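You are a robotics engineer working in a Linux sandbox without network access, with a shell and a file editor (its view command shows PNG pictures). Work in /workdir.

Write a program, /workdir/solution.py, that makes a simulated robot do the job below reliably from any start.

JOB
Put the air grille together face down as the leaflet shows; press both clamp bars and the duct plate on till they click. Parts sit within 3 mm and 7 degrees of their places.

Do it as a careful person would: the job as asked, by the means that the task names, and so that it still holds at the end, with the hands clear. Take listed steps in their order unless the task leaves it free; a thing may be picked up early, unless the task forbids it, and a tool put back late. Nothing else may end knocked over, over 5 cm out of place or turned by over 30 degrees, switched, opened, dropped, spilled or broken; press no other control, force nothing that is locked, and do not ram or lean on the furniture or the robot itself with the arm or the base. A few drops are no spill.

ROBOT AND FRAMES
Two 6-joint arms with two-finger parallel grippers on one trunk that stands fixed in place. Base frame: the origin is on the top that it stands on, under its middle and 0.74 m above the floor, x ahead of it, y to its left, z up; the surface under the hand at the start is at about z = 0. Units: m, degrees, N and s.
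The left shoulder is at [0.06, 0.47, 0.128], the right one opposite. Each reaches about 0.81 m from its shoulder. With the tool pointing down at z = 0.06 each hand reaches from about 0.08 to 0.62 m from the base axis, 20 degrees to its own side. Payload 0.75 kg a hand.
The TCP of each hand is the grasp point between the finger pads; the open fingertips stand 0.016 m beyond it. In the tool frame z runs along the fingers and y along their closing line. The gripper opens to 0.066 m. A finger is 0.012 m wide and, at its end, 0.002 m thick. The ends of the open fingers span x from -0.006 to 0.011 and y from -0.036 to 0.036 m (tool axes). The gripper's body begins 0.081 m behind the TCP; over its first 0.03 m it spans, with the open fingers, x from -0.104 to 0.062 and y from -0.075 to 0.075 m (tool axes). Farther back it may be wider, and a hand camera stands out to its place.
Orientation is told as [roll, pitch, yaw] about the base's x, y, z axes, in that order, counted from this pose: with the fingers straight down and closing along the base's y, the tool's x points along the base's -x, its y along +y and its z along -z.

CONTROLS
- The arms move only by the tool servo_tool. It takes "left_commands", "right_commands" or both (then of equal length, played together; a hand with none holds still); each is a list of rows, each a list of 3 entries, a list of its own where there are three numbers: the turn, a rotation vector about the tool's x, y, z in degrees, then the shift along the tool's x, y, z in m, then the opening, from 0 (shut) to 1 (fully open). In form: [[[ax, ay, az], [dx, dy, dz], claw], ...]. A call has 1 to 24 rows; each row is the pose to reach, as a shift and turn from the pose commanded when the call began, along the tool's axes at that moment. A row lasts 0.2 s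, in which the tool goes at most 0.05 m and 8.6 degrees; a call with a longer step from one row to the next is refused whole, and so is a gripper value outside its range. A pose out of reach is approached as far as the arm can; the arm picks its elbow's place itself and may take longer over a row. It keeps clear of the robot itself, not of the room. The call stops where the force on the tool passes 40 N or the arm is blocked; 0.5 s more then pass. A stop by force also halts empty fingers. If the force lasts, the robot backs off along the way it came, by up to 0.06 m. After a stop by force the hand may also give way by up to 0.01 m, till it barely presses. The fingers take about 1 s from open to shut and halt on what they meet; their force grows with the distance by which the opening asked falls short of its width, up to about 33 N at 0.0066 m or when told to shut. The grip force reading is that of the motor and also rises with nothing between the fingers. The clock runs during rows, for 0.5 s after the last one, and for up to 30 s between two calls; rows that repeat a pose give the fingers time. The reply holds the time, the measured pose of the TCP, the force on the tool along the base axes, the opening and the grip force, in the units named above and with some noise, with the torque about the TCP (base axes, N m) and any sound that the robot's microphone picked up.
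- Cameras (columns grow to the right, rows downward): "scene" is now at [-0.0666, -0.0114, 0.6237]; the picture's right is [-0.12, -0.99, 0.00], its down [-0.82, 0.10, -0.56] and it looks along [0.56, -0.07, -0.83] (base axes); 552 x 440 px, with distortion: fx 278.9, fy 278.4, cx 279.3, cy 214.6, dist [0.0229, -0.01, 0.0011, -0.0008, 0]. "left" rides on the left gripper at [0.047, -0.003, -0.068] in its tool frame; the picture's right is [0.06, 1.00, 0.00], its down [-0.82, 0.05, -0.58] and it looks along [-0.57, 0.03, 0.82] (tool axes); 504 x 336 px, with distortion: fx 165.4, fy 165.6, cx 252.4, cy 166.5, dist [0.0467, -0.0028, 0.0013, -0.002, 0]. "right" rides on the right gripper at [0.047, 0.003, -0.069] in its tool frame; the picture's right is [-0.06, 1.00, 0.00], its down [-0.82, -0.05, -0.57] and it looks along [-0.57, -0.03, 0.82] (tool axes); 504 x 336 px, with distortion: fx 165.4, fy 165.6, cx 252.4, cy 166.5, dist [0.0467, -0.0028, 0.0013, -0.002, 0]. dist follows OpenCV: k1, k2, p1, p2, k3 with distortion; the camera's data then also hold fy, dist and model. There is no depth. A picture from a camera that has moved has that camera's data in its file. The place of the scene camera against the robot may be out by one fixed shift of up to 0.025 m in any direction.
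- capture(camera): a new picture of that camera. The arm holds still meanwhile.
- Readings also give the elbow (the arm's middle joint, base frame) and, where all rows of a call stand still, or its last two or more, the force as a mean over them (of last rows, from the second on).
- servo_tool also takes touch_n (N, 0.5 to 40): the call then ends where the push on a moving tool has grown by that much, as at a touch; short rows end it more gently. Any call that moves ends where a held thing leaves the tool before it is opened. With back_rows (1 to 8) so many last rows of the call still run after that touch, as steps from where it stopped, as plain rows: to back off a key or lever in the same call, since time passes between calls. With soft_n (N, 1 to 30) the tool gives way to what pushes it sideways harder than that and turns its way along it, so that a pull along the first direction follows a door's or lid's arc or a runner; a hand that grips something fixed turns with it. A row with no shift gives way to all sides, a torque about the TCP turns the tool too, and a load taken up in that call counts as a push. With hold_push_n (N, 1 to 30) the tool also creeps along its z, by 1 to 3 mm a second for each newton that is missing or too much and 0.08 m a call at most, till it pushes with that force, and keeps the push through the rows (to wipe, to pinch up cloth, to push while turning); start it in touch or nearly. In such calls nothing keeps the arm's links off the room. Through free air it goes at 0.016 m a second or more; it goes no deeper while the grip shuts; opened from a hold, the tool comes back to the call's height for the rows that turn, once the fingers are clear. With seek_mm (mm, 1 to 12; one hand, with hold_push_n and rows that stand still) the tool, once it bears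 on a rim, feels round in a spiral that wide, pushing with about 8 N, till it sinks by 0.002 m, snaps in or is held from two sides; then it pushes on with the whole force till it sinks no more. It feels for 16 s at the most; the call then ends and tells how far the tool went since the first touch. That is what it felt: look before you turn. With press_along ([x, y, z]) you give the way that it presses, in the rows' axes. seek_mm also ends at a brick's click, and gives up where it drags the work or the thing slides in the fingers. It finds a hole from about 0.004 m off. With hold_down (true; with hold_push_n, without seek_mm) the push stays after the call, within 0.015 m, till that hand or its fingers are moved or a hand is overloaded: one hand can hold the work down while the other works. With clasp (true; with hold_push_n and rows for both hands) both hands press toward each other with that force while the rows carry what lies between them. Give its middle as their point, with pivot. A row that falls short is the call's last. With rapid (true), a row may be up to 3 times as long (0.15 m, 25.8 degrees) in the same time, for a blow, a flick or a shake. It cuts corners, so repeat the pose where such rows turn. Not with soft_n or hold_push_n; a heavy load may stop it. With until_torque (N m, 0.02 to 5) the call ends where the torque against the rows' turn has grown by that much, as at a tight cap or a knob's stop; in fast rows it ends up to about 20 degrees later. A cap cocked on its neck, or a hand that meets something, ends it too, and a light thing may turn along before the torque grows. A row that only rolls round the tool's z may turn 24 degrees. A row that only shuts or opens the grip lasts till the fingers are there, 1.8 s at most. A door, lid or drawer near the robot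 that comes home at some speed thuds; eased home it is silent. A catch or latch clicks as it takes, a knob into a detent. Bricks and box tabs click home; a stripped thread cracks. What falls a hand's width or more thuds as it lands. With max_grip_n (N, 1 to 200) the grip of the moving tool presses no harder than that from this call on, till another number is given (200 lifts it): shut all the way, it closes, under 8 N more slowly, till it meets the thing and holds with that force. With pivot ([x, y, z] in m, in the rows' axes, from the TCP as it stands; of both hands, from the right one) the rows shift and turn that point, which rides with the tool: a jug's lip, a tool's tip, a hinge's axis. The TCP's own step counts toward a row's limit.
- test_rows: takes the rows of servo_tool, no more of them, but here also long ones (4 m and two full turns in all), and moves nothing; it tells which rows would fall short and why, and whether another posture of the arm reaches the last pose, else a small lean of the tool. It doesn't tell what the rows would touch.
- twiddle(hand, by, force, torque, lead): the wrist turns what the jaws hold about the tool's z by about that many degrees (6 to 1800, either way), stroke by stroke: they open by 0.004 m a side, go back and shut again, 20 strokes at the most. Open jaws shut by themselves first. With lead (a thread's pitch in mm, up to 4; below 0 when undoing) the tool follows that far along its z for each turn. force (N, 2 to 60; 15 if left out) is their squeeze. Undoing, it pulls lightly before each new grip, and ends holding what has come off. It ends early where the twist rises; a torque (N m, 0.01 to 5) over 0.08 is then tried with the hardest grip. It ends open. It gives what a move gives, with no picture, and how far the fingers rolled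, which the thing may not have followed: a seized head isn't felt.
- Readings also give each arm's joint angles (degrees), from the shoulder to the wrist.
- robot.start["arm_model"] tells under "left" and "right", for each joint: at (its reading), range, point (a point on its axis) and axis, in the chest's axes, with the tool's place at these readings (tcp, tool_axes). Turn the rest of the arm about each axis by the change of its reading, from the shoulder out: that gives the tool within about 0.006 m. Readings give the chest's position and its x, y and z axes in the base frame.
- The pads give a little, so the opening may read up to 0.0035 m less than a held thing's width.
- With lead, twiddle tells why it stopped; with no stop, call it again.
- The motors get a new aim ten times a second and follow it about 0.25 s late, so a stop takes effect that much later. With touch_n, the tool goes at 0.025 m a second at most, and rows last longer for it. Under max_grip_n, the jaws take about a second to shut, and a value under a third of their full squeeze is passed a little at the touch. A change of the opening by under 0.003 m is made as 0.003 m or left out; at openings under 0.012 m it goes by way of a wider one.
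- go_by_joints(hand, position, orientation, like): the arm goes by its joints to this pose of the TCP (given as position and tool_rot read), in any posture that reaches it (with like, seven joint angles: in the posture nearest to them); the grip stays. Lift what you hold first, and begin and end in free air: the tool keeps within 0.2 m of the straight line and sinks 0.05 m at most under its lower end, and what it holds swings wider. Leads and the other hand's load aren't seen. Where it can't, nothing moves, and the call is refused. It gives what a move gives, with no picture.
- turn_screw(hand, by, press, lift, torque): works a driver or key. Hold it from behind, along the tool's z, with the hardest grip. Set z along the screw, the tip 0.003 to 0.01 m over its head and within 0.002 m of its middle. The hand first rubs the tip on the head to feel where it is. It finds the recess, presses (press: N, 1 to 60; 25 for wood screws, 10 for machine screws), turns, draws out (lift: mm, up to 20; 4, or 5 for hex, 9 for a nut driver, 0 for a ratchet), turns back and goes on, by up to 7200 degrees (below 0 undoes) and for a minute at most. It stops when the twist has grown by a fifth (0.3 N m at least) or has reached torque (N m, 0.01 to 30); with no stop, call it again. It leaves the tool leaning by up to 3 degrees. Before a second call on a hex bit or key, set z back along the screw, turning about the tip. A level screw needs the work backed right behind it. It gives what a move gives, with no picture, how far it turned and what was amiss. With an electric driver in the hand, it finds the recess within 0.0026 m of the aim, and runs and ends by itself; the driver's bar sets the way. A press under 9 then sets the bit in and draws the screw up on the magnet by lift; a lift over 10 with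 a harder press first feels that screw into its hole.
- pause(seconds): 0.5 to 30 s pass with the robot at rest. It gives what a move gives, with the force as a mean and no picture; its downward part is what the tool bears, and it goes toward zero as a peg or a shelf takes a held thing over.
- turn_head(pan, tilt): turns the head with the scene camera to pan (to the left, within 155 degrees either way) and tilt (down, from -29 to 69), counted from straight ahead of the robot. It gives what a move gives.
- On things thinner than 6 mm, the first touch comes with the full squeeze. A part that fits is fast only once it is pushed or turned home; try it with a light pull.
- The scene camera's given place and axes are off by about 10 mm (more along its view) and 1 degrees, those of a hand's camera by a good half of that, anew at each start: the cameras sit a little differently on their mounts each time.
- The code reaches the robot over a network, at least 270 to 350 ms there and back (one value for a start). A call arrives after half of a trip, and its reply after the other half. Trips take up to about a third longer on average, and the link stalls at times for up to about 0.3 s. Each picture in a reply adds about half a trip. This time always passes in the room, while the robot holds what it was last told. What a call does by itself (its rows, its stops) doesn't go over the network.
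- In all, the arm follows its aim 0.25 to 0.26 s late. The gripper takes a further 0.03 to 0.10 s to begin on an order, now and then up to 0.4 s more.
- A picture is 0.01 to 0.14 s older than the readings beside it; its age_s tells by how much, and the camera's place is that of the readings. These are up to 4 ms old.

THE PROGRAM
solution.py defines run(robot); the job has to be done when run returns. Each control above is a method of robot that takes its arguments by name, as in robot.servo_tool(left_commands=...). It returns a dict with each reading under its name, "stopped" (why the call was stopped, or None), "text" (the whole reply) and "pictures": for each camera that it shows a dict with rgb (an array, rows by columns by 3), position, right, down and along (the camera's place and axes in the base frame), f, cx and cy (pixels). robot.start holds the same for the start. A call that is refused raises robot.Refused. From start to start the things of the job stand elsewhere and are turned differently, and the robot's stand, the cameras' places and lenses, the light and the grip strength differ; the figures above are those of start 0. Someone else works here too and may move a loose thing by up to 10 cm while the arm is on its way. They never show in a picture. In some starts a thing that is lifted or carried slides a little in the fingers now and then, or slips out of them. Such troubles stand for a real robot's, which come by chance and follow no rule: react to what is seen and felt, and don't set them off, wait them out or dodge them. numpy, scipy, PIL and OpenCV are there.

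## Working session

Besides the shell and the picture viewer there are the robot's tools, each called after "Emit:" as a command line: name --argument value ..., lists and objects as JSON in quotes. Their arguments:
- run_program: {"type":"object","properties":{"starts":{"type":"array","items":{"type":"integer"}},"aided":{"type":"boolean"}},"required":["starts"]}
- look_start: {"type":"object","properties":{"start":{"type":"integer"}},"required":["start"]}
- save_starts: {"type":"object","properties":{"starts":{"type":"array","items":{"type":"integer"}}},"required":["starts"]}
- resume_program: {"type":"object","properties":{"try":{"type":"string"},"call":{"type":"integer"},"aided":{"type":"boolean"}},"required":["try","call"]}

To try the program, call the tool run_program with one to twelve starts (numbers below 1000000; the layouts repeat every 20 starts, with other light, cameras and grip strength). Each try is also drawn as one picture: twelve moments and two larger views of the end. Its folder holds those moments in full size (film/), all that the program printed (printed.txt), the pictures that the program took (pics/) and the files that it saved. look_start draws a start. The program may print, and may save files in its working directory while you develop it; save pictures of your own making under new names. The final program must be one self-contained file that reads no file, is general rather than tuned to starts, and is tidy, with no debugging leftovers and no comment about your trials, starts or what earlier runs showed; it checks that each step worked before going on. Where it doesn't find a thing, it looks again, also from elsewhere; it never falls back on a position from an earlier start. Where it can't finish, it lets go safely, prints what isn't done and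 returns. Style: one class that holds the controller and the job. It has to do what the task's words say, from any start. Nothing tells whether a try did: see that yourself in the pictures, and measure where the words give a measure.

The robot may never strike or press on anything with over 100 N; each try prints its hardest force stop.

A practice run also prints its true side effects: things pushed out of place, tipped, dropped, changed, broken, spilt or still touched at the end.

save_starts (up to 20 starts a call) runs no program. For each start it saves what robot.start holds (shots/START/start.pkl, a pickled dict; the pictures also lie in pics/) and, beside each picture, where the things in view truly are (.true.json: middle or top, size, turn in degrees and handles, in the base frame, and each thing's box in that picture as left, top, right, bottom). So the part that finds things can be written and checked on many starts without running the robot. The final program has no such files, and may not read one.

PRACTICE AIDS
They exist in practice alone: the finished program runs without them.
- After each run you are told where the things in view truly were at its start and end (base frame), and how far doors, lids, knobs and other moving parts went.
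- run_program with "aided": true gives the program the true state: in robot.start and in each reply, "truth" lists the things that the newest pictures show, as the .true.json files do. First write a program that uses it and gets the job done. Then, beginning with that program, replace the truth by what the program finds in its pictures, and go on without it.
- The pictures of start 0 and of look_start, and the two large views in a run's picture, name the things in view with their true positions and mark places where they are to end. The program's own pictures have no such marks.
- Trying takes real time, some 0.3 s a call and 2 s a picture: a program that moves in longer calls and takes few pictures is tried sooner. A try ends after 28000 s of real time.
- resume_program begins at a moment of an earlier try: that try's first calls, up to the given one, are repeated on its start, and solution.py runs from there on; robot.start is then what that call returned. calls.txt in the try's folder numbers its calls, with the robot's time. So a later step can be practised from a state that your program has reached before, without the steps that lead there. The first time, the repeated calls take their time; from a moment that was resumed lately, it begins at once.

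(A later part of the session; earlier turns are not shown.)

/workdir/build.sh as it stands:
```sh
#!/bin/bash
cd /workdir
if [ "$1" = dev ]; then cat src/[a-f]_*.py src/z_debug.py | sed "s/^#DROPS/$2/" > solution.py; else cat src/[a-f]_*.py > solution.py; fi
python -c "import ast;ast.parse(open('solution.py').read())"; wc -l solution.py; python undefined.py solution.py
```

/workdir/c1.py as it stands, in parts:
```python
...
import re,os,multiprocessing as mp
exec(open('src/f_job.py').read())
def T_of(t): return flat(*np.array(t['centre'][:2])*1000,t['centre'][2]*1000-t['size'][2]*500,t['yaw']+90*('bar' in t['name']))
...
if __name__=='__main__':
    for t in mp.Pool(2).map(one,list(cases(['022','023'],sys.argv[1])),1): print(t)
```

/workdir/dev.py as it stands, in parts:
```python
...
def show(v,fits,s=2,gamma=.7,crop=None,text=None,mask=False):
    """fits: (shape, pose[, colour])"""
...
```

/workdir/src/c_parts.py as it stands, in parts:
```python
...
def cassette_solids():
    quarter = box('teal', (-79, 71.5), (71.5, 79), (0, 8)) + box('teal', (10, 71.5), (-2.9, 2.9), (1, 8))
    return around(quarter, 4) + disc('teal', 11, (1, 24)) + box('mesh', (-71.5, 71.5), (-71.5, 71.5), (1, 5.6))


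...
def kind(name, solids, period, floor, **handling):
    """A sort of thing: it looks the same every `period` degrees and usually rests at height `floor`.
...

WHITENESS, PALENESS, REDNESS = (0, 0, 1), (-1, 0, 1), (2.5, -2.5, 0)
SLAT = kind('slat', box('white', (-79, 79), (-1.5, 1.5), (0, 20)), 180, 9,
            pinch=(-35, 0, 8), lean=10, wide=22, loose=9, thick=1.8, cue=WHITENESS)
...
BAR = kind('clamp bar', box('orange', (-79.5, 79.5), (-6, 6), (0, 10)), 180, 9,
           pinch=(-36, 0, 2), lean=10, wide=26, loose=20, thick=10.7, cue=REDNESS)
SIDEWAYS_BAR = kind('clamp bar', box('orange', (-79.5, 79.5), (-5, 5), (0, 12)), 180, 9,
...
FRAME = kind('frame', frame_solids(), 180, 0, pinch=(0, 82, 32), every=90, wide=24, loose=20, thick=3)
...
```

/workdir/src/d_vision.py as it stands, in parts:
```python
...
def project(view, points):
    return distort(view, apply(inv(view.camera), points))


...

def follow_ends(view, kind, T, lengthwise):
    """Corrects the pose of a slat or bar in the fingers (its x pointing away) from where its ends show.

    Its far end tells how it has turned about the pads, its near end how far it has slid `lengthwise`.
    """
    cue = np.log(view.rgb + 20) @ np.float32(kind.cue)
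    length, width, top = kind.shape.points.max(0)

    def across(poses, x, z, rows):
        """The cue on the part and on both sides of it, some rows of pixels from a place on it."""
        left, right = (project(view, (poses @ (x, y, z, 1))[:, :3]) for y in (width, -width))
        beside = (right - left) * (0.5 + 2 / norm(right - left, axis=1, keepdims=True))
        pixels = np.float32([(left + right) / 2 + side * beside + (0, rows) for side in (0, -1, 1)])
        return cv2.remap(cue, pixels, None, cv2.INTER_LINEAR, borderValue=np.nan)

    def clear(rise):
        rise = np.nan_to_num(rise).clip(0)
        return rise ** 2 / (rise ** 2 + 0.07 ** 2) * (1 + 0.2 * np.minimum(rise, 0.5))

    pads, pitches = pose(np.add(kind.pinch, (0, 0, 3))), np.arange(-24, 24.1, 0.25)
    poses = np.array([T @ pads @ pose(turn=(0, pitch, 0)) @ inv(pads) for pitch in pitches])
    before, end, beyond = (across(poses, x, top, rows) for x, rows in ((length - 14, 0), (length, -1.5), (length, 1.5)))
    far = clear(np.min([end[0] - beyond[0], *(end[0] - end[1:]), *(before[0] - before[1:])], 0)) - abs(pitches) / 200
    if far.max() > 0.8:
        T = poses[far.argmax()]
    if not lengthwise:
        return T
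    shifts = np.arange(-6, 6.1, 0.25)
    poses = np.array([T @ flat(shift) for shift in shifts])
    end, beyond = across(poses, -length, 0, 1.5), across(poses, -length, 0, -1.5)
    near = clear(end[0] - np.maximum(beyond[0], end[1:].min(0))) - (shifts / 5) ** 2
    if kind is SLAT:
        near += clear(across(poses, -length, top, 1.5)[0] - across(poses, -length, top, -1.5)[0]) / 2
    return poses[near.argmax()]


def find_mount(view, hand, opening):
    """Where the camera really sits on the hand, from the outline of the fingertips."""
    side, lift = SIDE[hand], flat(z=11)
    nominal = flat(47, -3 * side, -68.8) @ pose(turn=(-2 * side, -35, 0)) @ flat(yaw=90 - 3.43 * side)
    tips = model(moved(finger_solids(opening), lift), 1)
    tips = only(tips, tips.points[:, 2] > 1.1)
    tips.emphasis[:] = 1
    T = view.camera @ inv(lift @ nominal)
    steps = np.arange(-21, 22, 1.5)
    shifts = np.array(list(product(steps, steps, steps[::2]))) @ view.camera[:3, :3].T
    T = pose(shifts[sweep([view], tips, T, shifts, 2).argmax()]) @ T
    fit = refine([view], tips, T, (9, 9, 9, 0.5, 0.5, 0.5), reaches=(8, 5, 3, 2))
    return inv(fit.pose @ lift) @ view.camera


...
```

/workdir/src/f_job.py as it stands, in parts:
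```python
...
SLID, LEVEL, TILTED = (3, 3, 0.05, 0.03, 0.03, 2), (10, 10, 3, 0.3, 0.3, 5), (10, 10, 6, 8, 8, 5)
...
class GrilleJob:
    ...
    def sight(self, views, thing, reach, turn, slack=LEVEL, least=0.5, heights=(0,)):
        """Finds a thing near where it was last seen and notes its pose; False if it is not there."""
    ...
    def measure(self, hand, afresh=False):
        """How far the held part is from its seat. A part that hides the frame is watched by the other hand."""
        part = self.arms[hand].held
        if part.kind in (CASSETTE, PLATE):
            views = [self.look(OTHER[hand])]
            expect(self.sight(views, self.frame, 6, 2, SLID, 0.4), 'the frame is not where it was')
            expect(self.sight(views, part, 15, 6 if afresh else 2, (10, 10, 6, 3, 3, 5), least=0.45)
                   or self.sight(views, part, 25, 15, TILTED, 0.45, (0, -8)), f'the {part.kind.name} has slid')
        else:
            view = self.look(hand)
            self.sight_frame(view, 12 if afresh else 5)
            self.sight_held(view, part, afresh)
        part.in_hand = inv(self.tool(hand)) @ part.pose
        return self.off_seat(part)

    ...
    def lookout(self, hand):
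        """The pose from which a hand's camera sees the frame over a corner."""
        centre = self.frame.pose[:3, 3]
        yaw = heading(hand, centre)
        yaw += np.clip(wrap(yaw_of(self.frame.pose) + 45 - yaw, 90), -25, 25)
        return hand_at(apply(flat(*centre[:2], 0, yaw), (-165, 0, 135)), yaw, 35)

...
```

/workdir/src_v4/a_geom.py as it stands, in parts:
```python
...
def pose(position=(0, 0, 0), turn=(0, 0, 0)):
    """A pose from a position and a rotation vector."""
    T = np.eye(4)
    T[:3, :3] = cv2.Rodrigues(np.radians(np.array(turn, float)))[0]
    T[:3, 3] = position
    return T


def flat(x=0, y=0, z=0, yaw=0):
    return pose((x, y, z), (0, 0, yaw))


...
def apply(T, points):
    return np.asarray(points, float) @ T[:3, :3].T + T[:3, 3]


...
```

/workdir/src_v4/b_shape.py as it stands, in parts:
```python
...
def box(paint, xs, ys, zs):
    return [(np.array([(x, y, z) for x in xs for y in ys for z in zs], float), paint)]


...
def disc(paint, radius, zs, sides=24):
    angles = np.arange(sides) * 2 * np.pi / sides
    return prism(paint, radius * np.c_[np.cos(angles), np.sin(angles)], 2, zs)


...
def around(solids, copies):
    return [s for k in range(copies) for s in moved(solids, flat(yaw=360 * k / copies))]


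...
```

```bash
cd /workdir; python - <<'E'
def sub(f,a,b):
    s=open(f).read(); assert s.count(a)==1,(f,a,s.count(a)); open(f,'w').write(s.replace(a,b))
s=open('src/d_vision.py').read()
a=s.index('def follow_ends');b=s.index('def find_mount')
s=s[:a]+'''def follow_ends(view, kind, T, lengthwise):
    """Corrects the pose of a slat or bar in the fingers (its x pointing away) from where its ends show.

    Its far end tells best how it has turned about the pads, its near end how far it has slid `lengthwise`.
    """
    cue = np.log(view.rgb + 20) @ np.float32(kind.cue)
    length, width, top = kind.shape.points.max(0)
    pads, pitches, shifts = pose(np.add(kind.pinch, (0, 0, 3))), np.arange(-24, 24.1, 0.25), np.arange(-6, 6.1, 0.25)
    poses = np.array([T @ pads @ pose(turn=(0, pitch, 0)) @ inv(pads) for pitch in pitches])
    poses = poses[:, None] @ [flat(shift) for shift in shifts]

    def across(x, z, *pixels):
        """The cue on the part and on both sides of it, some columns and rows from a place on it."""
        left, right = (project(view, (poses @ (x, y, z, 1))[..., :3]) + pixels for y in (width, -width))
        beside = (right - left) * (0.5 + 2 / norm(right - left, axis=2, keepdims=True))
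        return np.array([cv2.remap(cue, np.float32((left + right) / 2 + side * beside), None, cv2.INTER_LINEAR,
                                   borderValue=np.nan) for side in (0, -1, 1)])

    def clear(cues, faint):
        """How clearly the first of the cues stands out from the others."""
        rise = np.nan_to_num(cues[0] - np.max(cues[1:], 0)).clip(0)
        return rise ** 2 / (rise ** 2 + faint ** 2) * (1 + 0.2 * np.minimum(rise, 0.5))

    far = np.max([clear([*across(length, top, aside, -1.5), across(length, top, aside, 1.5)[0]], 0.04)
                  * np.mean([clear(across(length - back, top, aside, 0), 0.04) for back in (7, 16, 26, 40)], 0)
                  for aside in (-1.2, 0, 1.2)], 0)
    near = -(shifts / (5 if lengthwise else 2.5)) ** 2
    if apply(T, (-length, 0, 0))[2] > FRAME.top - 2:
        end = across(-length, 0, 0, 1.5)
        near = near + clear([end[0], end[1:].min(0), across(-length, 0, 0, -1.5)[0]], 0.07)
    if kind is SLAT and apply(T, (-length, 0, top))[2] > FRAME.top - 2:
        near = near + clear([across(-length, top, 0, rows)[0] for rows in (1.5, -1.5)], 0.07) / 2
    doubt = abs(pitches) / 120 + np.minimum(abs(pitches) / 12, 0.25)
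    total = 2.5 * np.maximum(far - 0.6, 0) + near / 2 - doubt[:, None]
    pitch, shift = np.unravel_index(total.argmax(), total.shape)
    return poses[pitch, shift if lengthwise else len(shifts) // 2]


'''+s[b:]
open('src/d_vision.py','w').write(s)
sub('src/c_parts.py','WHITENESS, PALENESS, REDNESS = (0, 0, 1), (-1, 0, 1), (2.5, -2.5, 0)','WHITENESS, PALENESS, REDNESS, GLOW = (0, 0, 1), (-1, 0, 1), (2.5, -2.5, 0), (2.5, -2, 0)')
s=open('src/c_parts.py').read().replace('cue=REDNESS','cue=GLOW');open('src/c_parts.py','w').write(s)
sub('src/c_parts.py',"""    quarter = box('teal', (-79, 71.5), (71.5, 79), (0, 8)) + box('teal', (10, 71.5), (-2.9, 2.9), (1, 8))
    return around(quarter, 4) + disc('teal', 11, (1, 24)) + box('mesh', (-71.5, 71.5), (-71.5, 71.5), (1, 5.6))""",
"""    quarter = box('teal', (-79.5, 72), (72, 79.5), (0, 9)) + box('teal', (10, 72), (-2.9, 2.9), (1, 9))
    return around(quarter, 4) + disc('teal', 11, (1, 24)) + box('mesh', (-72, 72), (-72, 72), (1, 6.5))""")
sub('src/f_job.py',"(-165, 0, 135)), yaw, 35)","(-165, 0, 175)), yaw, 40)")
sub('src/f_job.py',"self.sight(views, self.frame, 6, 2, SLID, 0.4)","self.sight(views, self.frame, 6, 2, SLID, 0.25)")
E
sed -i 's/^    bad=.*/    sys.exit()/' e2.py; time python e2.py
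```

```text
SLAT 384 pitch wrong>2: [1 3 3 2 3 3] x [ 0.   -0.23  0.17] [0.53 0.53 0.53] [0 0 0] of 84
BAR 110 pitch wrong>2: [3 3 8 3 3 3] x [0.82 0.25 1.61] [0.69 0.6  0.84] [2 0 5] of 23
real	1m16.020s
user	2m28.241s
sys	0m1.765s
```

```bash
cd /workdir; ./build.sh dev
```

```text
1551 solution.py
undefined []
no attr [] unused methods [] unused globals [] long [472, 1067, 1216]
```

Emit:
run_program --starts '[51,52,53,54,55,56,57,58,59,47]' --aided true

```text
start 51: the program ran to its end; ended at 802 s after 367 calls; force stops 0; side effects: none; picture: runs/024_start51/film.png
truly, at the start (base frame, m): grille frame middle [0.33, 0.011, 0.022], turned -92.0 degrees; grille slat middle [0.22, 0.27, 0.019], turned -90.0 degrees; grille slat middle [0.248, 0.27, 0.019], turned -90.0 degrees; grille slat middle [0.276, 0.27, 0.019], turned -90.0 degrees; grille slat middle [0.304, 0.27, 0.019], turned -90.0 degrees; grille slat middle [0.332, 0.269, 0.019], turned -90.0 degrees; grille slat middle [0.36, 0.269, 0.019], turned -90.0 degrees; grille slat middle [0.388, 0.269, 0.019], turned -90.0 degrees; filter cassette middle [0.222, -0.303, 0.021], turned -97.0 degrees; draught shutter middle [0.564, 0.34, 0.026], turned -174.0 degrees; clamp bar middle [0.422, 0.269, 0.014], turned 0.0 degrees; clamp bar middle [0.454, 0.269, 0.014], turned 0.0 degrees; duct plate middle [0.487, -0.274, 0.032], turned -90.0 degrees; grille filter board middle [0.392, -0.273, 0.005], turned -90.0 degrees; grille slat board middle [0.375, 0.269, 0.009], turned -90.0 degrees; air grille leaflet middle [0.679, -0.03, 0.133], turned -90.0 degrees
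truly, at the end (base frame, m): grille frame middle [0.338, 0.008, 0.022], turned -92.0 degrees; draught shutter middle [0.338, 0.01, 0.079], turned 88.0 degrees; duct plate middle [0.338, 0.008, 0.059], turned -92.0 degrees; grille slat board middle [0.375, 0.269, 0.009], turned -90.0 degrees; grille filter board middle [0.392, -0.273, 0.005], turned -90.0 degrees
The grille is assembled.

start 52: the program ran to its end; ended at 851 s after 395 calls; force stops 0; side effects: none; picture: runs/024_start52/film.png
truly, at the start (base frame, m): grille frame middle [0.314, -0.014, 0.022], turned -84.0 degrees; grille slat middle [0.221, 0.246, 0.019], turned -93.0 degrees; grille slat middle [0.249, 0.244, 0.019], turned -93.0 degrees; grille slat middle [0.277, 0.243, 0.019], turned -93.0 degrees; grille slat middle [0.305, 0.242, 0.019], turned -93.0 degrees; grille slat middle [0.333, 0.24, 0.019], turned -93.0 degrees; grille slat middle [0.361, 0.239, 0.019], turned -93.0 degrees; grille slat middle [0.389, 0.238, 0.019], turned -93.0 degrees; filter cassette middle [0.223, -0.299, 0.021], turned -108.0 degrees; draught shutter middle [0.548, 0.252, 0.028], turned 160.0 degrees; clamp bar middle [0.423, 0.256, 0.014], turned -7.0 degrees; clamp bar middle [0.454, 0.235, 0.014], turned -3.0 degrees; duct plate middle [0.446, -0.363, 0.032], turned -86.0 degrees; grille filter board middle [0.39, -0.275, 0.005], turned -90.0 degrees; grille slat board middle [0.376, 0.238, 0.009], turned -93.0 degrees; air grille leaflet middle [0.676, -0.03, 0.133], turned -90.0 degrees
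truly, at the end (base frame, m): grille frame middle [0.319, -0.02, 0.022], turned -86.0 degrees; draught shutter middle [0.32, -0.021, 0.079], turned 95.0 degrees; duct plate middle [0.319, -0.02, 0.059], turned -86.0 degrees; grille filter board middle [0.39, -0.275, 0.005], turned -90.0 degrees; grille slat board middle [0.376, 0.238, 0.009], turned -93.0 degrees
The grille is assembled.

start 53: the program ran to its end; ended at 754 s after 355 calls; force stops 0; side effects: none; picture: runs/024_start53/film.png
truly, at the start (base frame, m): grille frame middle [0.305, 0.013, 0.022], turned 84.0 degrees; grille slat middle [0.225, 0.27, 0.019], turned -90.0 degrees; grille slat middle [0.253, 0.27, 0.019], turned -90.0 degrees; grille slat middle [0.281, 0.27, 0.019], turned -90.0 degrees; grille slat middle [0.309, 0.27, 0.019], turned -90.0 degrees; grille slat middle [0.337, 0.27, 0.019], turned -90.0 degrees; grille slat middle [0.365, 0.27, 0.019], turned -90.0 degrees; grille slat middle [0.393, 0.27, 0.019], turned -90.0 degrees; filter cassette middle [0.23, -0.31, 0.021], turned -150.0 degrees; draught shutter middle [0.541, 0.338, 0.028], turned -169.0 degrees; clamp bar middle [0.427, 0.27, 0.014], turned 0.0 degrees; clamp bar middle [0.459, 0.27, 0.014], turned 0.0 degrees; duct plate middle [0.48, -0.336, 0.032], turned 172.0 degrees; grille slat board middle [0.38, 0.27, 0.009], turned -90.0 degrees; grille filter board middle [0.386, -0.237, 0.005], turned -91.0 degrees; air grille leaflet middle [0.675, 0.004, 0.133], turned -91.0 degrees
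truly, at the end (base frame, m): grille frame middle [0.308, 0.008, 0.022], turned 83.0 degrees; draught shutter middle [0.308, 0.007, 0.079], turned 83.0 degrees; duct plate middle [0.308, 0.008, 0.059], turned 173.0 degrees; grille slat board middle [0.38, 0.27, 0.009], turned -90.0 degrees; grille filter board middle [0.386, -0.237, 0.005], turned -91.0 degrees
The grille is assembled.

start 54: the program ran to its end; ended at 889 s after 401 calls; force stops 0; side effects: none; picture: runs/024_start54/film.png
truly, at the start (base frame, m): grille frame middle [0.321, 0.007, 0.022], turned -176.0 degrees; grille slat middle [0.225, 0.27, 0.019], turned -90.0 degrees; grille slat middle [0.253, 0.27, 0.019], turned -90.0 degrees; grille slat middle [0.281, 0.27, 0.019], turned -90.0 degrees; grille slat middle [0.309, 0.27, 0.019], turned -90.0 degrees; grille slat middle [0.337, 0.27, 0.019], turned -90.0 degrees; grille slat middle [0.365, 0.27, 0.019], turned -90.0 degrees; grille slat middle [0.393, 0.27, 0.019], turned -90.0 degrees; filter cassette middle [0.29, -0.225, 0.021], turned -90.0 degrees; draught shutter middle [0.525, 0.361, 0.028], turned 21.0 degrees; clamp bar middle [0.427, 0.27, 0.014], turned 0.0 degrees; clamp bar middle [0.456, 0.257, 0.014], turned 0.0 degrees; duct plate middle [0.485, -0.225, 0.032], turned -90.0 degrees; grille slat board middle [0.38, 0.27, 0.009], turned -90.0 degrees; grille filter board middle [0.39, -0.225, 0.005], turned -90.0 degrees; air grille leaflet middle [0.676, 0.02, 0.133], turned -90.0 degrees
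truly, at the end (base frame, m): grille frame middle [0.326, 0.004, 0.022], turned -176.0 degrees; draught shutter middle [0.324, 0.004, 0.079], turned 4.0 degrees; duct plate middle [0.326, 0.004, 0.059], turned -86.0 degrees; grille slat board middle [0.38, 0.27, 0.009], turned -90.0 degrees; grille filter board middle [0.39, -0.225, 0.005], turned -90.0 degrees
stopped in row 5 (left hand): the held thing left the tool; the commanded pose is now the measured one
The grille is assembled.

start 55: the program ran to its end; ended at 799 s after 353 calls; force stops 0; side effects: none; picture: runs/024_start55/film.png
truly, at the start (base frame, m): grille frame middle [0.34, 0.02, 0.022], turned -90.0 degrees; grille slat middle [0.22, 0.27, 0.019], turned -90.0 degrees; grille slat middle [0.248, 0.27, 0.019], turned -90.0 degrees; grille slat middle [0.276, 0.27, 0.019], turned -90.0 degrees; grille slat middle [0.304, 0.27, 0.019], turned -90.0 degrees; grille slat middle [0.332, 0.27, 0.019], turned -90.0 degrees; grille slat middle [0.36, 0.27, 0.019], turned -90.0 degrees; grille slat middle [0.388, 0.27, 0.019], turned -90.0 degrees; filter cassette middle [0.224, -0.291, 0.021], turned -37.0 degrees; draught shutter middle [0.568, 0.308, 0.026], turned -179.0 degrees; clamp bar middle [0.422, 0.27, 0.014], turned 0.0 degrees; clamp bar middle [0.454, 0.269, 0.014], turned 0.0 degrees; duct plate middle [0.514, -0.322, 0.03], turned -5.0 degrees; grille slat board middle [0.375, 0.27, 0.009], turned -90.0 degrees; grille filter board middle [0.39, -0.225, 0.005], turned -90.0 degrees; air grille leaflet middle [0.676, 0.02, 0.133], turned -90.0 degrees
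truly, at the end (base frame, m): grille frame middle [0.344, 0.015, 0.022], turned -90.0 degrees; draught shutter middle [0.345, 0.016, 0.079], turned 90.0 degrees; duct plate middle [0.344, 0.015, 0.059], turned 180.0 degrees; grille slat board middle [0.375, 0.27, 0.009], turned -90.0 degrees; grille filter board middle [0.39, -0.225, 0.005], turned -90.0 degrees
The grille is assembled.

start 56: the program ran to its end; ended at 813 s after 389 calls; force stops 0; side effects: none; picture: runs/024_start56/film.png
truly, at the start (base frame, m): grille frame middle [0.327, 0.02, 0.022], turned -94.0 degrees; grille slat middle [0.218, 0.277, 0.019], turned -85.0 degrees; grille slat middle [0.246, 0.279, 0.019], turned -85.0 degrees; grille slat middle [0.274, 0.281, 0.019], turned -85.0 degrees; grille slat middle [0.302, 0.284, 0.019], turned -85.0 degrees; grille slat middle [0.33, 0.286, 0.019], turned -85.0 degrees; grille slat middle [0.358, 0.288, 0.019], turned -85.0 degrees; grille slat middle [0.386, 0.291, 0.019], turned -85.0 degrees; filter cassette middle [0.221, -0.286, 0.021], turned 147.0 degrees; draught shutter middle [0.539, 0.388, 0.027], turned 1.0 degrees; clamp bar middle [0.419, 0.293, 0.014], turned 5.0 degrees; clamp bar middle [0.451, 0.296, 0.014], turned 5.0 degrees; duct plate middle [0.485, -0.225, 0.032], turned -90.0 degrees; grille slat board middle [0.373, 0.29, 0.009], turned -85.0 degrees; grille filter board middle [0.39, -0.225, 0.005], turned -90.0 degrees; air grille leaflet middle [0.676, 0.02, 0.133], turned -90.0 degrees
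truly, at the end (base frame, m): grille frame middle [0.333, 0.018, 0.022], turned -94.0 degrees; draught shutter middle [0.334, 0.017, 0.079], turned -94.0 degrees; duct plate middle [0.333, 0.018, 0.059], turned -94.0 degrees; grille slat board middle [0.373, 0.29, 0.009], turned -85.0 degrees; grille filter board middle [0.39, -0.225, 0.005], turned -90.0 degrees
The grille is assembled.

start 57: the program ran to its end; ended at 798 s after 366 calls; force stops 0; side effects: none; picture: runs/024_start57/film.png
truly, at the start (base frame, m): grille frame middle [0.336, 0.116, 0.022], turned -82.0 degrees; grille slat middle [0.219, 0.37, 0.019], turned -88.0 degrees; grille slat middle [0.247, 0.371, 0.019], turned -88.0 degrees; grille slat middle [0.275, 0.372, 0.019], turned -88.0 degrees; grille slat middle [0.302, 0.373, 0.019], turned -88.0 degrees; grille slat middle [0.33, 0.374, 0.019], turned -88.0 degrees; grille slat middle [0.358, 0.375, 0.019], turned -88.0 degrees; grille slat middle [0.386, 0.376, 0.019], turned -88.0 degrees; filter cassette middle [0.221, -0.214, 0.021], turned 90.0 degrees; draught shutter middle [0.51, 0.38, 0.028], turned -88.0 degrees; clamp bar middle [0.42, 0.377, 0.014], turned 2.0 degrees; clamp bar middle [0.452, 0.378, 0.014], turned 2.0 degrees; duct plate middle [0.485, -0.147, 0.032], turned -90.0 degrees; grille slat board middle [0.373, 0.375, 0.009], turned -88.0 degrees; grille filter board middle [0.39, -0.147, 0.005], turned -90.0 degrees; air grille leaflet middle [0.677, 0.097, 0.133], turned -90.0 degrees
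truly, at the end (base frame, m): grille frame middle [0.34, 0.117, 0.022], turned -81.0 degrees; draught shutter middle [0.34, 0.116, 0.079], turned -81.0 degrees; duct plate middle [0.34, 0.117, 0.059], turned -81.0 degrees; grille slat board middle [0.373, 0.375, 0.009], turned -88.0 degrees; grille filter board middle [0.39, -0.147, 0.005], turned -90.0 degrees
The grille is assembled.

start 58: the program ran to its end; ended at 920 s after 419 calls; force stops 0; side effects: none; picture: runs/024_start58/film.png
truly, at the start (base frame, m): grille frame middle [0.329, -0.045, 0.022], turned -98.0 degrees; grille slat middle [0.225, 0.22, 0.019], turned -90.0 degrees; grille slat middle [0.253, 0.22, 0.019], turned -90.0 degrees; grille slat middle [0.281, 0.22, 0.019], turned -90.0 degrees; grille slat middle [0.309, 0.22, 0.019], turned -90.0 degrees; grille slat middle [0.337, 0.22, 0.019], turned -90.0 degrees; grille slat middle [0.365, 0.22, 0.019], turned -90.0 degrees; grille slat middle [0.393, 0.22, 0.019], turned -90.0 degrees; filter cassette middle [0.292, -0.297, 0.021], turned -90.0 degrees; draught shutter middle [0.524, 0.186, 0.028], turned -5.0 degrees; clamp bar middle [0.427, 0.22, 0.014], turned 0.0 degrees; clamp bar middle [0.459, 0.22, 0.014], turned 0.0 degrees; duct plate middle [0.487, -0.297, 0.032], turned -90.0 degrees; grille slat board middle [0.38, 0.22, 0.009], turned -90.0 degrees; grille filter board middle [0.392, -0.297, 0.005], turned -90.0 degrees; air grille leaflet middle [0.677, -0.051, 0.133], turned -90.0 degrees
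truly, at the end (base frame, m): grille frame middle [0.339, -0.05, 0.022], turned -98.0 degrees; draught shutter middle [0.34, -0.05, 0.079], turned -97.0 degrees; duct plate middle [0.339, -0.05, 0.059], turned -98.0 degrees; grille filter board middle [0.392, -0.297, 0.005], turned -90.0 degrees; grille slat board middle [0.38, 0.22, 0.009], turned -90.0 degrees
The grille is assembled.

start 59: the program ran to its end; ended at 871 s after 377 calls; force stops 0; side effects: none; picture: runs/024_start59/film.png
truly, at the start (base frame, m): grille frame middle [0.376, 0.025, 0.022], turned 174.0 degrees; grille slat middle [0.223, 0.3, 0.019], turned -89.0 degrees; grille slat middle [0.251, 0.301, 0.019], turned -89.0 degrees; grille slat middle [0.279, 0.301, 0.019], turned -89.0 degrees; grille slat middle [0.307, 0.301, 0.019], turned -89.0 degrees; grille slat middle [0.335, 0.302, 0.019], turned -89.0 degrees; grille slat middle [0.363, 0.302, 0.019], turned -89.0 degrees; grille slat middle [0.391, 0.303, 0.019], turned -89.0 degrees; filter cassette middle [0.233, -0.239, 0.021], turned 114.0 degrees; draught shutter middle [0.515, 0.305, 0.028], turned -89.0 degrees; clamp bar middle [0.425, 0.303, 0.014], turned 1.0 degrees; clamp bar middle [0.457, 0.304, 0.014], turned 1.0 degrees; duct plate middle [0.49, -0.316, 0.032], turned -110.0 degrees; grille filter board middle [0.39, -0.225, 0.005], turned -90.0 degrees; grille slat board middle [0.378, 0.303, 0.009], turned -89.0 degrees; air grille leaflet middle [0.676, 0.02, 0.133], turned -90.0 degrees
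truly, at the end (base frame, m): grille frame middle [0.383, 0.022, 0.022], turned 175.0 degrees; draught shutter middle [0.382, 0.022, 0.079], turned -4.0 degrees; duct plate middle [0.383, 0.022, 0.059], turned -95.0 degrees; grille slat board middle [0.378, 0.303, 0.009], turned -89.0 degrees; grille filter board middle [0.39, -0.225, 0.005], turned -90.0 degrees
The grille is assembled.

start 47: the program ran to its end; ended at 815 s after 389 calls; force stops 0; side effects: none; picture: runs/024_start47/film.png
truly, at the start (base frame, m): grille frame middle [0.312, 0.051, 0.022], turned -100.0 degrees; grille slat middle [0.225, 0.32, 0.019], turned -90.0 degrees; grille slat middle [0.253, 0.32, 0.019], turned -90.0 degrees; grille slat middle [0.281, 0.32, 0.019], turned -90.0 degrees; grille slat middle [0.309, 0.32, 0.019], turned -90.0 degrees; grille slat middle [0.337, 0.32, 0.019], turned -90.0 degrees; grille slat middle [0.365, 0.32, 0.019], turned -90.0 degrees; grille slat middle [0.393, 0.32, 0.019], turned -90.0 degrees; filter cassette middle [0.269, -0.188, 0.021], turned -100.0 degrees; draught shutter middle [0.571, 0.345, 0.026], turned 129.0 degrees; clamp bar middle [0.427, 0.32, 0.014], turned 0.0 degrees; clamp bar middle [0.459, 0.32, 0.014], turned 0.0 degrees; duct plate middle [0.494, -0.206, 0.032], turned -89.0 degrees; grille slat board middle [0.38, 0.32, 0.009], turned -90.0 degrees; grille filter board middle [0.399, -0.208, 0.005], turned -89.0 degrees; air grille leaflet middle [0.681, 0.042, 0.133], turned -89.0 degrees
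truly, at the end (base frame, m): grille frame middle [0.316, 0.048, 0.022], turned -100.0 degrees; draught shutter middle [0.316, 0.049, 0.079], turned 81.0 degrees; duct plate middle [0.316, 0.048, 0.059], turned -10.0 degrees; grille slat board middle [0.38, 0.32, 0.009], turned -90.0 degrees; grille filter board middle [0.399, -0.208, 0.005], turned -89.0 degrees
The grille is assembled.
```

```bash
cd /workdir; python chk.py 024; sed -i "s/cases(\['022','023'\],sys.argv\[1\])/cases(sys.argv[2:],sys.argv[1])/" c1.py; for k in CASSETTE PLATE; do python c1.py $k 024 | awk '{ $1=$1; print }' | sed 's/prior.*fz/fz/; s/\[ /[/' | paste -sd'|' | cut -c1-2500; done; grep -h "HUNT\|>> hand" runs/024_*/dev.txt | cut -c1-150
```

```text
024_start47 slat7 0.8/0/0 bar2 0.8/0/0 cas1 0.0/0/0 pl1 0.0/0/0 sh1 1.1/1/0 snaps 3 pops 0 thud 0 hunts 0 troubles 0 ['END 12 calls 389 time 814.8 rss 387']
024_start51 slat7 1.1/0/0 bar2 0.7/0/0 cas1 1.4/0/0 pl1 0.0/0/0 sh1 2.1/0/0 snaps 3 pops 0 thud 0 hunts 0 troubles 0 ['END 12 calls 367 time 801.4 rss 384']
024_start52 slat7 1.2/0/0 bar2 0.5/0/0 cas1 0.0/0/0 pl1 0.0/0/0 sh1 1.5/1/0 snaps 3 pops 0 thud 0 hunts 0 troubles 0 ['END 12 calls 395 time 850.9 rss 389']
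024_start53 slat7 1.2/0/0 bar2 1.1/0/0 cas1 1.0/0/0 pl1 0.0/0/0 sh1 1.1/0/0 snaps 3 pops 0 thud 0 hunts 0 troubles 0 ['END 12 calls 355 time 754.2 rss 382']
024_start54 slat7 1.8/0/0 bar2 0.5/0/0 cas1 1.0/0/0 pl1 0.0/0/0 sh1 2.1/0/0 snaps 3 pops 0 thud 0 hunts 1 troubles 1 ['END 12 calls 401 time 888.7 rss 392']
024_start55 slat7 1.0/0/0 bar2 0.0/0/0 cas1 0.0/0/0 pl1 0.0/0/0 sh1 1.5/0/0 snaps 3 pops 0 thud 0 hunts 0 troubles 0 ['END 12 calls 353 time 799.1 rss 389']
024_start56 slat7 1.2/0/0 bar2 0.5/0/0 cas1 1.0/0/0 pl1 0.0/0/0 sh1 1.5/0/0 snaps 3 pops 0 thud 0 hunts 0 troubles 0 ['END 12 calls 389 time 813.0 rss 380']
024_start57 slat7 1.0/0/0 bar2 1.0/0/0 cas1 1.4/0/0 pl1 0.0/0/0 sh1 1.1/0/0 snaps 3 pops 0 thud 0 hunts 0 troubles 0 ['END 12 calls 366 time 798.0 rss 385']
024_start58 slat7 1.1/0/0 bar2 0.5/0/0 cas1 1.4/0/0 pl1 0.0/0/0 sh1 1.1/1/0 snaps 3 pops 0 thud 0 hunts 1 troubles 0 ['END 12 calls 419 time 919.6 rss 410']
024_start59 slat7 1.5/0/0 bar2 0.7/0/0 cas1 0.0/0/0 pl1 0.0/0/0 sh1 1.1/1/0 snaps 3 pops 0 thud 0 hunts 1 troubles 0 ['END 12 calls 377 time 870.6 rss 380']
start47 79 z53 err [-0.1 -0.3 -0.7] fz 0.2 t1|start47 80 z46 err [2.1 -0.1 -2.1] fz 0.1 t1|start47 81 z46 err [3.2 -0.8 -2. ] fz 0.1 t1|start47 82 z51 err [1.7 -0.7 -1.7] fz 0.1 t1|start47 83 z48 err [1.5 -0.5 -1.6] fz 0.1 t1|start47 84 z36 err [3.6 -0.8 -2.7] fz 0.1 t1|start51 76 z61 err [0.9 0. -1.2] fz -1.5 t1|start51 77 z48 err [-0.1 0.2 0.1] fz -1.5 t0|start51 78 z48 err [-0.2 -0.2 -0.1] fz -1.5 t0|start51 79 z47 err [-0.3 -0. -0.2] fz -1.5 t1|start51 80 z37 err [0.9 0.4 -1.5] fz -1.5 t1|start52 85 z63 err [0.8 0.8 -0.9] fz -1.1 t0|start52 86 z48 err [1.2 0.3 -0.9] fz -1.1 t1|start52 87 z48 err [1.5 0.7 -0.8] fz -1.1 t0|start52 88 z34 err [1.5 0.4 -0.8] fz -1.1 t0|start53 78 z60 err [0.8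 -0.1 -0.7] fz -1.0 t1|start53 79 z48 err [1.1 -0. -0.8] fz -1.0 t1|start53 80 z34 err [4.5 -0.1 -1.9] fz -1.0 t0|start54 87 z61 err [1.2 0.2 -1.8] fz -1.3 t1|start54 88 z49 err [1.5 0.4 -1.7] fz -1.3 t0|start54 89 z36 err [1.3 0.6 -1.6] fz -1.3 t1|start55 77 z57 err [0.1 -0.2 -0.3] fz -0.7 t1|start55 78 z48 err [1.1 0.1 -0.9] fz -0.7 t1|start55 79 z34 err [3.7 0.1 -1.6] fz -0.7 t0|start56 78 z59 err [1.8 -0.8 -1.2] fz 0.2 t1|start56 79 z48 err [1.4 -0.4 -1.9] fz 0.2 t1|start56 80 z48 err [2. -0.3 -2.2] fz 0.2 t1|start56 81 z49 err [1.3 0.2 -1.5] fz 0.2 t1|start56 82 z49 err [1.2 -0.4 -2.2] fz 0.2 t1|start56 83 z36 err [2.6 -0.3 -2.8] fz 0.2 t1|start57 81 z60 err [0.4 -0.4 -0.2] fz -0.5 t1|start57 82 z47 err [0.2 0. -0.6] fz -0.5 t0|start57 83 z48 err [1. -0.3 -1.4] fz -0.5 t1|start57 84 z46 err [2. -0.1 -2.2] fz -0.5 t1|start57 85 z46 err [1.7 0.4 -1.4] fz -0.5 t0|start57 86 z34 err [4.4 0.2 -2.9] fz -0.5 t0|start58 83 z58 err [2.5 -0.7 -0.6] fz -0.9 t1|start58 84 z48 err [1.6 -0.8 -1.5] fz -0.9 t1|start58 85 z34 err [3.9 -0.1 -2.4] fz -0.9 t0|start59 83 z59 err [1.6 0.4 -0.4] fz -0.2 t1|start59 84 z48 err [1.3 0.5 -0.7] fz -0.2 t1|start59 85 z35 err [2.1 0.1 -1.3] fz -0.2 t1
start47 89 z56 err [0.7 -0.4 -0.4] fz -0.7 t1|start47 90 z49 err [0. -0.8 -0.2] fz -0.7 t1|start47 91 z37 err [0.3 -0.8 0.1] fz -0.7 t0|start51 85 z55 err [-1.8 -0.5 0.2] fz -1.3 t1|start51 86 z44 err [-0.9 -0.2 0.8] fz -1.3 t0|start51 87 z45 err [-1.7 -0.3 0.1] fz -1.3 t0|start51 88 z48 err [-1.5 0.6 0.8] fz -1.3 t0|start51 89 z37 err [-1.1 -0.7 1.5] fz -1.3 t0|start52 93 z54 err [-1.5 0.4 1.1] fz -0.7 t1|start52 94 z47 err [-0.8 0.7 0.1] fz -0.7 t0|start52 95 z38 err [-1.6 -0.9 -0.1] fz -0.7 t0|start53 85 z57 err [-1.1 -0.3 0.6] fz -0.3 t0|start53 86 z47 err [-0.2 -0.2 -0.7] fz -0.3 t0|start53 87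 z37 err [0.2 -0.2 0. ] fz -0.3 t0|start54 94 z52 err [-0.5 -0. 0.5] fz -1.3 t1|start54 95 z46 err [-0.6 -0.4 0.5] fz -1.3 t0|start54 96 z44 err [-0.5 -0.7 0.9] fz -1.3 t1|start54 97 z49 err [-0.3 -0.2 -0.3] fz -1.3 t0|start54 98 z37 err [-0.1 -0.7 0.3] fz -1.3 t0|start55 84 z57 err [-1. -0.4 0.1] fz -0.2 t1|start55 85 z44 err [0.4 0.2 -0.3] fz -0.2 t0|start55 86 z46 err [-0.2 -0.6 0.2] fz -0.3 t0|start55 87 z48 err [-0.5 -0.6 0.1] fz -0.3 t0|start55 88 z47 err [-0.5 -0.1 0.1] fz -0.3 t0|start55 89 z37 err [0.1 -0.3 0.1] fz -0.2 t0|start56 88 z53 err [-1.4 -1. 1. ] fz 0.1 t1|start56 89 z47 err [-1. -0.4 0.6] fz 0.1 t0|start56 90 z38 err [-1.1 -1.4 -0.4] fz 0.1 t0|start57 91 z52 err [-2.4 -0.7 1. ] fz -0.8 t2|start57 92 z45 err [-2.6 0.1 1.4] fz -0.8 t0|start57 93 z44 err [-0.8 -0.2 0.8] fz -0.8 t0|start57 94 z37 err [0.3 -0.6 1.1] fz -0.8 t0|start58 90 z55 err [-0.6 -0.5 0.8] fz -0.7 t1|start58 91 z44 err [-1.4 -1. 1. ] fz -0.7 t0|start58 92 z49 err [-1.5 -0.9 0.9] fz -0.7 t0|start58 93 z44 err [-1.8 -1. 1.3] fz -0.7 t0|start58 94 z45 err [-1.8 -0.7 0.5] fz -0.7 t0|start58 95 z38 err [-1.6 -0.9 0.2] fz -0.7 t0|start59 90 z53 err [-1.7 -0.1 1.1] fz -0.1 t1|start59 91 z45 err [-1.1 0.2 1. ] fz -0.1 t0|start59 92 z43 err [-1.7 0.3 1.2] fz -0.1 t0|start59 93 z37 err [-0.4 -0.5 0.9] fz -0.1 t0
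>> HUNT True SLAT [255.7 272.7  19.3] yaw -90 tilt 2 truth [254. 271.  19.] yaw -90.0 tilt 0
>> HUNT True BAR [463.  220.2  14. ] yaw -90 tilt 10 truth [459. 220.  14.] yaw 0.0 tilt 0
>> HUNT True BAR [427.1 305.5  14.6] yaw 92 tilt 3 truth [425. 303.  14.] yaw 1.0 tilt 0
```

```bash
cd /workdir; sed -i 's/(-79.5, 72), (72, 79.5), (0, 9)/(-79.2, 71.7), (71.7, 79.2), (0, 8.5)/; s/(10, 72), (-2.9, 2.9), (1, 9)/(10, 71.7), (-2.9, 2.9), (1, 8.5)/; s/(-72, 72), (-72, 72), (1, 6.5)/(-71.7, 71.7), (-71.7, 71.7), (1, 6)/' src/c_parts.py; grep -n "71.7" src/c_parts.py; cp -r src src_v5; ./build.sh dev "DROPS = {1:1, 4:1, 7:1}"
```

```text
21:    quarter = box('teal', (-79.2, 71.7), (71.7, 79.2), (0, 8.5)) + box('teal', (10, 71.7), (-2.9, 2.9), (1, 8.5))
22:    return around(quarter, 4) + disc('teal', 11, (1, 24)) + box('mesh', (-71.7, 71.7), (-71.7, 71.7), (1, 6))
1551 solution.py
undefined []
no attr [] unused methods [] unused globals [] long [472, 1067, 1216]
```

Emit:
run_program --starts '[60,62,63,64,65,68]' --aided true

```text
start 60: the program ran to its end; ended at 1516 s after 655 calls; force stops 0; side effects: none; picture: runs/025_start60/film.png
truly, at the start (base frame, m): grille frame middle [0.335, 0.02, 0.022], turned -84.0 degrees; grille slat middle [0.225, 0.27, 0.019], turned -90.0 degrees; grille slat middle [0.253, 0.27, 0.019], turned -90.0 degrees; grille slat middle [0.281, 0.27, 0.019], turned -90.0 degrees; grille slat middle [0.309, 0.27, 0.019], turned -90.0 degrees; grille slat middle [0.337, 0.27, 0.019], turned -90.0 degrees; grille slat middle [0.365, 0.27, 0.019], turned -90.0 degrees; grille slat middle [0.393, 0.27, 0.019], turned -90.0 degrees; filter cassette middle [0.237, -0.291, 0.021], turned 123.0 degrees; draught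 shutter middle [0.537, 0.302, 0.028], turned -70.0 degrees; clamp bar middle [0.427, 0.27, 0.014], turned 0.0 degrees; clamp bar middle [0.459, 0.27, 0.014], turned 0.0 degrees; duct plate middle [0.485, -0.225, 0.032], turned -90.0 degrees; grille filter board middle [0.39, -0.225, 0.005], turned -90.0 degrees; grille slat board middle [0.38, 0.27, 0.009], turned -90.0 degrees; air grille leaflet middle [0.676, 0.02, 0.133], turned -90.0 degrees
truly, at the end (base frame, m): grille frame middle [0.342, 0.031, 0.022], turned -83.0 degrees; draught shutter middle [0.342, 0.032, 0.079], turned -83.0 degrees; duct plate middle [0.342, 0.031, 0.059], turned -173.0 degrees; grille slat board middle [0.381, 0.27, 0.009], turned -90.0 degrees; grille filter board middle [0.39, -0.225, 0.005], turned -90.0 degrees
dropped on purpose
dropped on purpose
the fingers missed the slat
the slat did not go in
dropped on purpose
The grille is assembled.

start 62: the program ran to its end; ended at 696 s after 215 calls; force stops 0; side effects: none; picture: runs/025_start62/film.png
truly, at the start (base frame, m): grille frame middle [0.29, 0.009, 0.022], turned -78.0 degrees; grille slat middle [0.168, 0.27, 0.019], turned -86.0 degrees; grille slat middle [0.196, 0.272, 0.019], turned -86.0 degrees; grille slat middle [0.224, 0.274, 0.019], turned -86.0 degrees; grille slat middle [0.252, 0.276, 0.019], turned -86.0 degrees; grille slat middle [0.28, 0.277, 0.019], turned -86.0 degrees; grille slat middle [0.308, 0.279, 0.019], turned -86.0 degrees; grille slat middle [0.336, 0.281, 0.019], turned -86.0 degrees; filter cassette middle [0.247, -0.25, 0.021], turned -89.0 degrees; draught shutter middle [0.46, 0.288, 0.028], turned -86.0 degrees; clamp bar middle [0.37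, 0.283, 0.014], turned 4.0 degrees; clamp bar middle [0.402, 0.285, 0.014], turned 4.0 degrees; duct plate middle [0.442, -0.247, 0.032], turned -89.0 degrees; grille slat board middle [0.323, 0.28, 0.009], turned -86.0 degrees; grille filter board middle [0.347, -0.249, 0.005], turned -89.0 degrees; air grille leaflet middle [0.628, 0.002, 0.133], turned -89.0 degrees
truly, at the end (base frame, m): grille frame middle [0.289, 0.01, 0.022], turned -78.0 degrees; grille slat middle [0.231, -0.003, 0.014], turned -78.0 degrees; grille slat middle [0.214, 0.235, 0.019], turned -90.0 degrees; grille slat middle [0.219, 0.275, 0.019], turned -87.0 degrees; grille slat middle [0.247, 0.276, 0.019], turned -87.0 degrees; grille slat middle [0.275, 0.277, 0.019], turned -87.0 degrees; grille slat middle [0.303, 0.279, 0.019], turned -87.0 degrees; grille slat middle [0.331, 0.281, 0.019], turned -87.0 degrees; filter cassette middle [0.247, -0.25, 0.021], turned -89.0 degrees; draught shutter middle [0.455, 0.288, 0.028], turned -87.0 degrees; clamp bar middle [0.365, 0.283, 0.014], turned 3.0 degrees; clamp bar middle [0.397, 0.285, 0.014], turned 3.0 degrees; duct plate middle [0.442, -0.247, 0.032], turned -89.0 degrees; grille slat board middle [0.318, 0.28, 0.009], turned -87.0 degrees; grille filter board middle [0.347, -0.249, 0.005], turned -89.0 degrees
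dropped on purpose
the fingers missed the slat
the fingers missed the slat
the fingers missed the slat
the fingers missed the slat
the fingers missed the slat
the fingers missed the slat
the fingers missed the slat
Not fitted: slat, slat, slat, slat, slat, slat, clamp bar, clamp bar, filter cassette, duct plate, draught shu

start 63: the program ran to its end; ended at 1398 s after 594 calls; force stops 0; side effects: none; picture: runs/025_start63/film.png
truly, at the start (base frame, m): grille frame middle [0.295, 0.017, 0.022], turned 2.0 degrees; grille slat middle [0.225, 0.27, 0.019], turned -90.0 degrees; grille slat middle [0.253, 0.27, 0.019], turned -90.0 degrees; grille slat middle [0.281, 0.27, 0.019], turned -90.0 degrees; grille slat middle [0.309, 0.27, 0.019], turned -90.0 degrees; grille slat middle [0.337, 0.27, 0.019], turned -90.0 degrees; grille slat middle [0.365, 0.27, 0.019], turned -90.0 degrees; grille slat middle [0.393, 0.27, 0.019], turned -90.0 degrees; filter cassette middle [0.227, -0.236, 0.021], turned -75.0 degrees; draught shutter middle [0.569, 0.324, 0.026], turned 94.0 degrees; clamp bar middle [0.427, 0.27, 0.014], turned 0.0 degrees; clamp bar middle [0.459, 0.27, 0.014], turned 0.0 degrees; duct plate middle [0.487, -0.222, 0.032], turned -90.0 degrees; grille slat board middle [0.38, 0.27, 0.009], turned -90.0 degrees; grille filter board middle [0.392, -0.221, 0.005], turned -90.0 degrees; air grille leaflet middle [0.679, 0.023, 0.133], turned -90.0 degrees
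truly, at the end (base frame, m): grille frame middle [0.302, 0.026, 0.022], turned 2.0 degrees; draught shutter middle [0.303, 0.026, 0.079], turned -179.0 degrees; duct plate middle [0.302, 0.026, 0.059], turned -88.0 degrees; grille slat board middle [0.38, 0.27, 0.009], turned -90.0 degrees; grille filter board middle [0.392, -0.221, 0.005], turned -90.0 degrees
dropped on purpose
dropped on purpose
dropped on purpose
The grille is assembled.

start 64: the program ran to its end; ended at 1735 s after 711 calls; force stops 1, the hardest at 42 N; side effects: none; picture: runs/025_start64/film.png
truly, at the start (base frame, m): grille frame middle [0.292, -0.018, 0.022], turned -83.0 degrees; grille slat middle [0.166, 0.238, 0.019], turned -89.0 degrees; grille slat middle [0.194, 0.239, 0.019], turned -89.0 degrees; grille slat middle [0.222, 0.239, 0.019], turned -89.0 degrees; grille slat middle [0.25, 0.239, 0.019], turned -89.0 degrees; grille slat middle [0.278, 0.24, 0.019], turned -89.0 degrees; grille slat middle [0.306, 0.24, 0.019], turned -89.0 degrees; grille slat middle [0.334, 0.24, 0.019], turned -89.0 degrees; filter cassette middle [0.198, -0.26, 0.021], turned -23.0 degrees; draught shutter middle [0.481, 0.264, 0.028], turned -170.0 degrees; clamp bar middle [0.368, 0.241, 0.014], turned 1.0 degrees; clamp bar middle [0.4, 0.241, 0.014], turned 1.0 degrees; duct plate middle [0.435, -0.275, 0.032], turned -90.0 degrees; grille slat board middle [0.321, 0.24, 0.009], turned -89.0 degrees; grille filter board middle [0.34, -0.275, 0.005], turned -90.0 degrees; air grille leaflet middle [0.626, -0.03, 0.133], turned -90.0 degrees
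truly, at the end (base frame, m): grille frame middle [0.328, -0.003, 0.022], turned -74.0 degrees; draught shutter middle [0.328, -0.002, 0.079], turned 106.0 degrees; duct plate middle [0.328, -0.003, 0.059], turned -75.0 degrees; grille filter board middle [0.34, -0.275, 0.005], turned -90.0 degrees; grille slat board middle [0.321, 0.24, 0.009], turned -89.0 degrees
dropped on purpose
stopped in row 5 (left hand): the held thing left the tool; the commanded pose is now the measured one
stopped in row 8 (left hand): the force on the tool passed its limit at 42 N (the readings are from after the 
dropped on purpose
dropped on purpose
stopped in row 3 (left hand): the held thing left the tool; the commanded pose is now the measured one
the frame is not where it was
The grille is assembled.

start 65: the program ran to its end; ended at 1644 s after 656 calls; force stops 0; side effects: none; picture: runs/025_start65/film.png
truly, at the start (base frame, m): grille frame middle [0.285, -0.029, 0.022], turned -90.0 degrees; grille slat middle [0.171, 0.216, 0.019], turned -89.0 degrees; grille slat middle [0.199, 0.217, 0.019], turned -89.0 degrees; grille slat middle [0.227, 0.217, 0.019], turned -89.0 degrees; grille slat middle [0.255, 0.218, 0.019], turned -89.0 degrees; grille slat middle [0.283, 0.219, 0.019], turned -89.0 degrees; grille slat middle [0.311, 0.22, 0.019], turned -89.0 degrees; grille slat middle [0.339, 0.22, 0.019], turned -89.0 degrees; filter cassette middle [0.24, -0.275, 0.021], turned -90.0 degrees; draught shutter middle [0.469, 0.32, 0.028], turned 67.0 degrees; clamp bar middle [0.373, 0.221, 0.014], turned 1.0 degrees; clamp bar middle [0.405, 0.222, 0.014], turned 1.0 degrees; duct plate middle [0.435, -0.275, 0.032], turned -90.0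 degrees; grille slat board middle [0.326, 0.22, 0.009], turned -89.0 degrees; grille filter board middle [0.34, -0.275, 0.005], turned -90.0 degrees; air grille leaflet middle [0.626, -0.03, 0.133], turned -90.0 degrees
truly, at the end (base frame, m): grille frame middle [0.29, -0.032, 0.022], turned -90.0 degrees; draught shutter middle [0.29, -0.033, 0.079], turned -89.0 degrees; duct plate middle [0.29, -0.032, 0.059], turned -90.0 degrees; grille filter board middle [0.34, -0.275, 0.005], turned -90.0 degrees; grille slat board middle [0.332, 0.22, 0.009], turned -88.0 degrees
dropped on purpose
the fingers missed the slat
the fingers missed the slat
the slat did not go in
the fingers missed the slat
dropped on purpose
dropped on purpose
The grille is assembled.

start 68: the program ran to its end; ended at 1099 s after 461 calls; force stops 0; side effects: none; picture: runs/025_start68/film.png
truly, at the start (base frame, m): grille frame middle [0.288, -0.016, 0.022], turned 88.0 degrees; grille slat middle [0.167, 0.275, 0.019], turned -97.0 degrees; grille slat middle [0.195, 0.271, 0.019], turned -97.0 degrees; grille slat middle [0.223, 0.268, 0.019], turned -97.0 degrees; grille slat middle [0.251, 0.264, 0.019], turned -97.0 degrees; grille slat middle [0.279, 0.261, 0.019], turned -97.0 degrees; grille slat middle [0.306, 0.257, 0.019], turned -97.0 degrees; grille slat middle [0.334, 0.254, 0.019], turned -97.0 degrees; filter cassette middle [0.19, -0.254, 0.021], turned -75.0 degrees; draught shutter middle [0.504, 0.282, 0.028], turned 100.0 degrees; clamp bar middle [0.368, 0.249, 0.014], turned -7.0 degrees; clamp bar middle [0.427, 0.311, 0.014], turned -12.0 degrees; duct plate middle [0.435, -0.275, 0.032], turned -90.0 degrees; grille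 slat board middle [0.321, 0.255, 0.009], turned -97.0 degrees; grille filter board middle [0.34, -0.275, 0.005], turned -90.0 degrees; air grille leaflet middle [0.626, -0.03, 0.133], turned -90.0 degrees
truly, at the end (base frame, m): grille frame middle [0.291, -0.008, 0.022], turned 89.0 degrees; draught shutter middle [0.292, -0.007, 0.079], turned 89.0 degrees; duct plate middle [0.291, -0.008, 0.059], turned -91.0 degrees; grille filter board middle [0.34, -0.275, 0.005], turned -90.0 degrees; grille slat board middle [0.321, 0.255, 0.009], turned -97.0 degrees
dropped on purpose
dropped on purpose
dropped on purpose
The grille is assembled.
```

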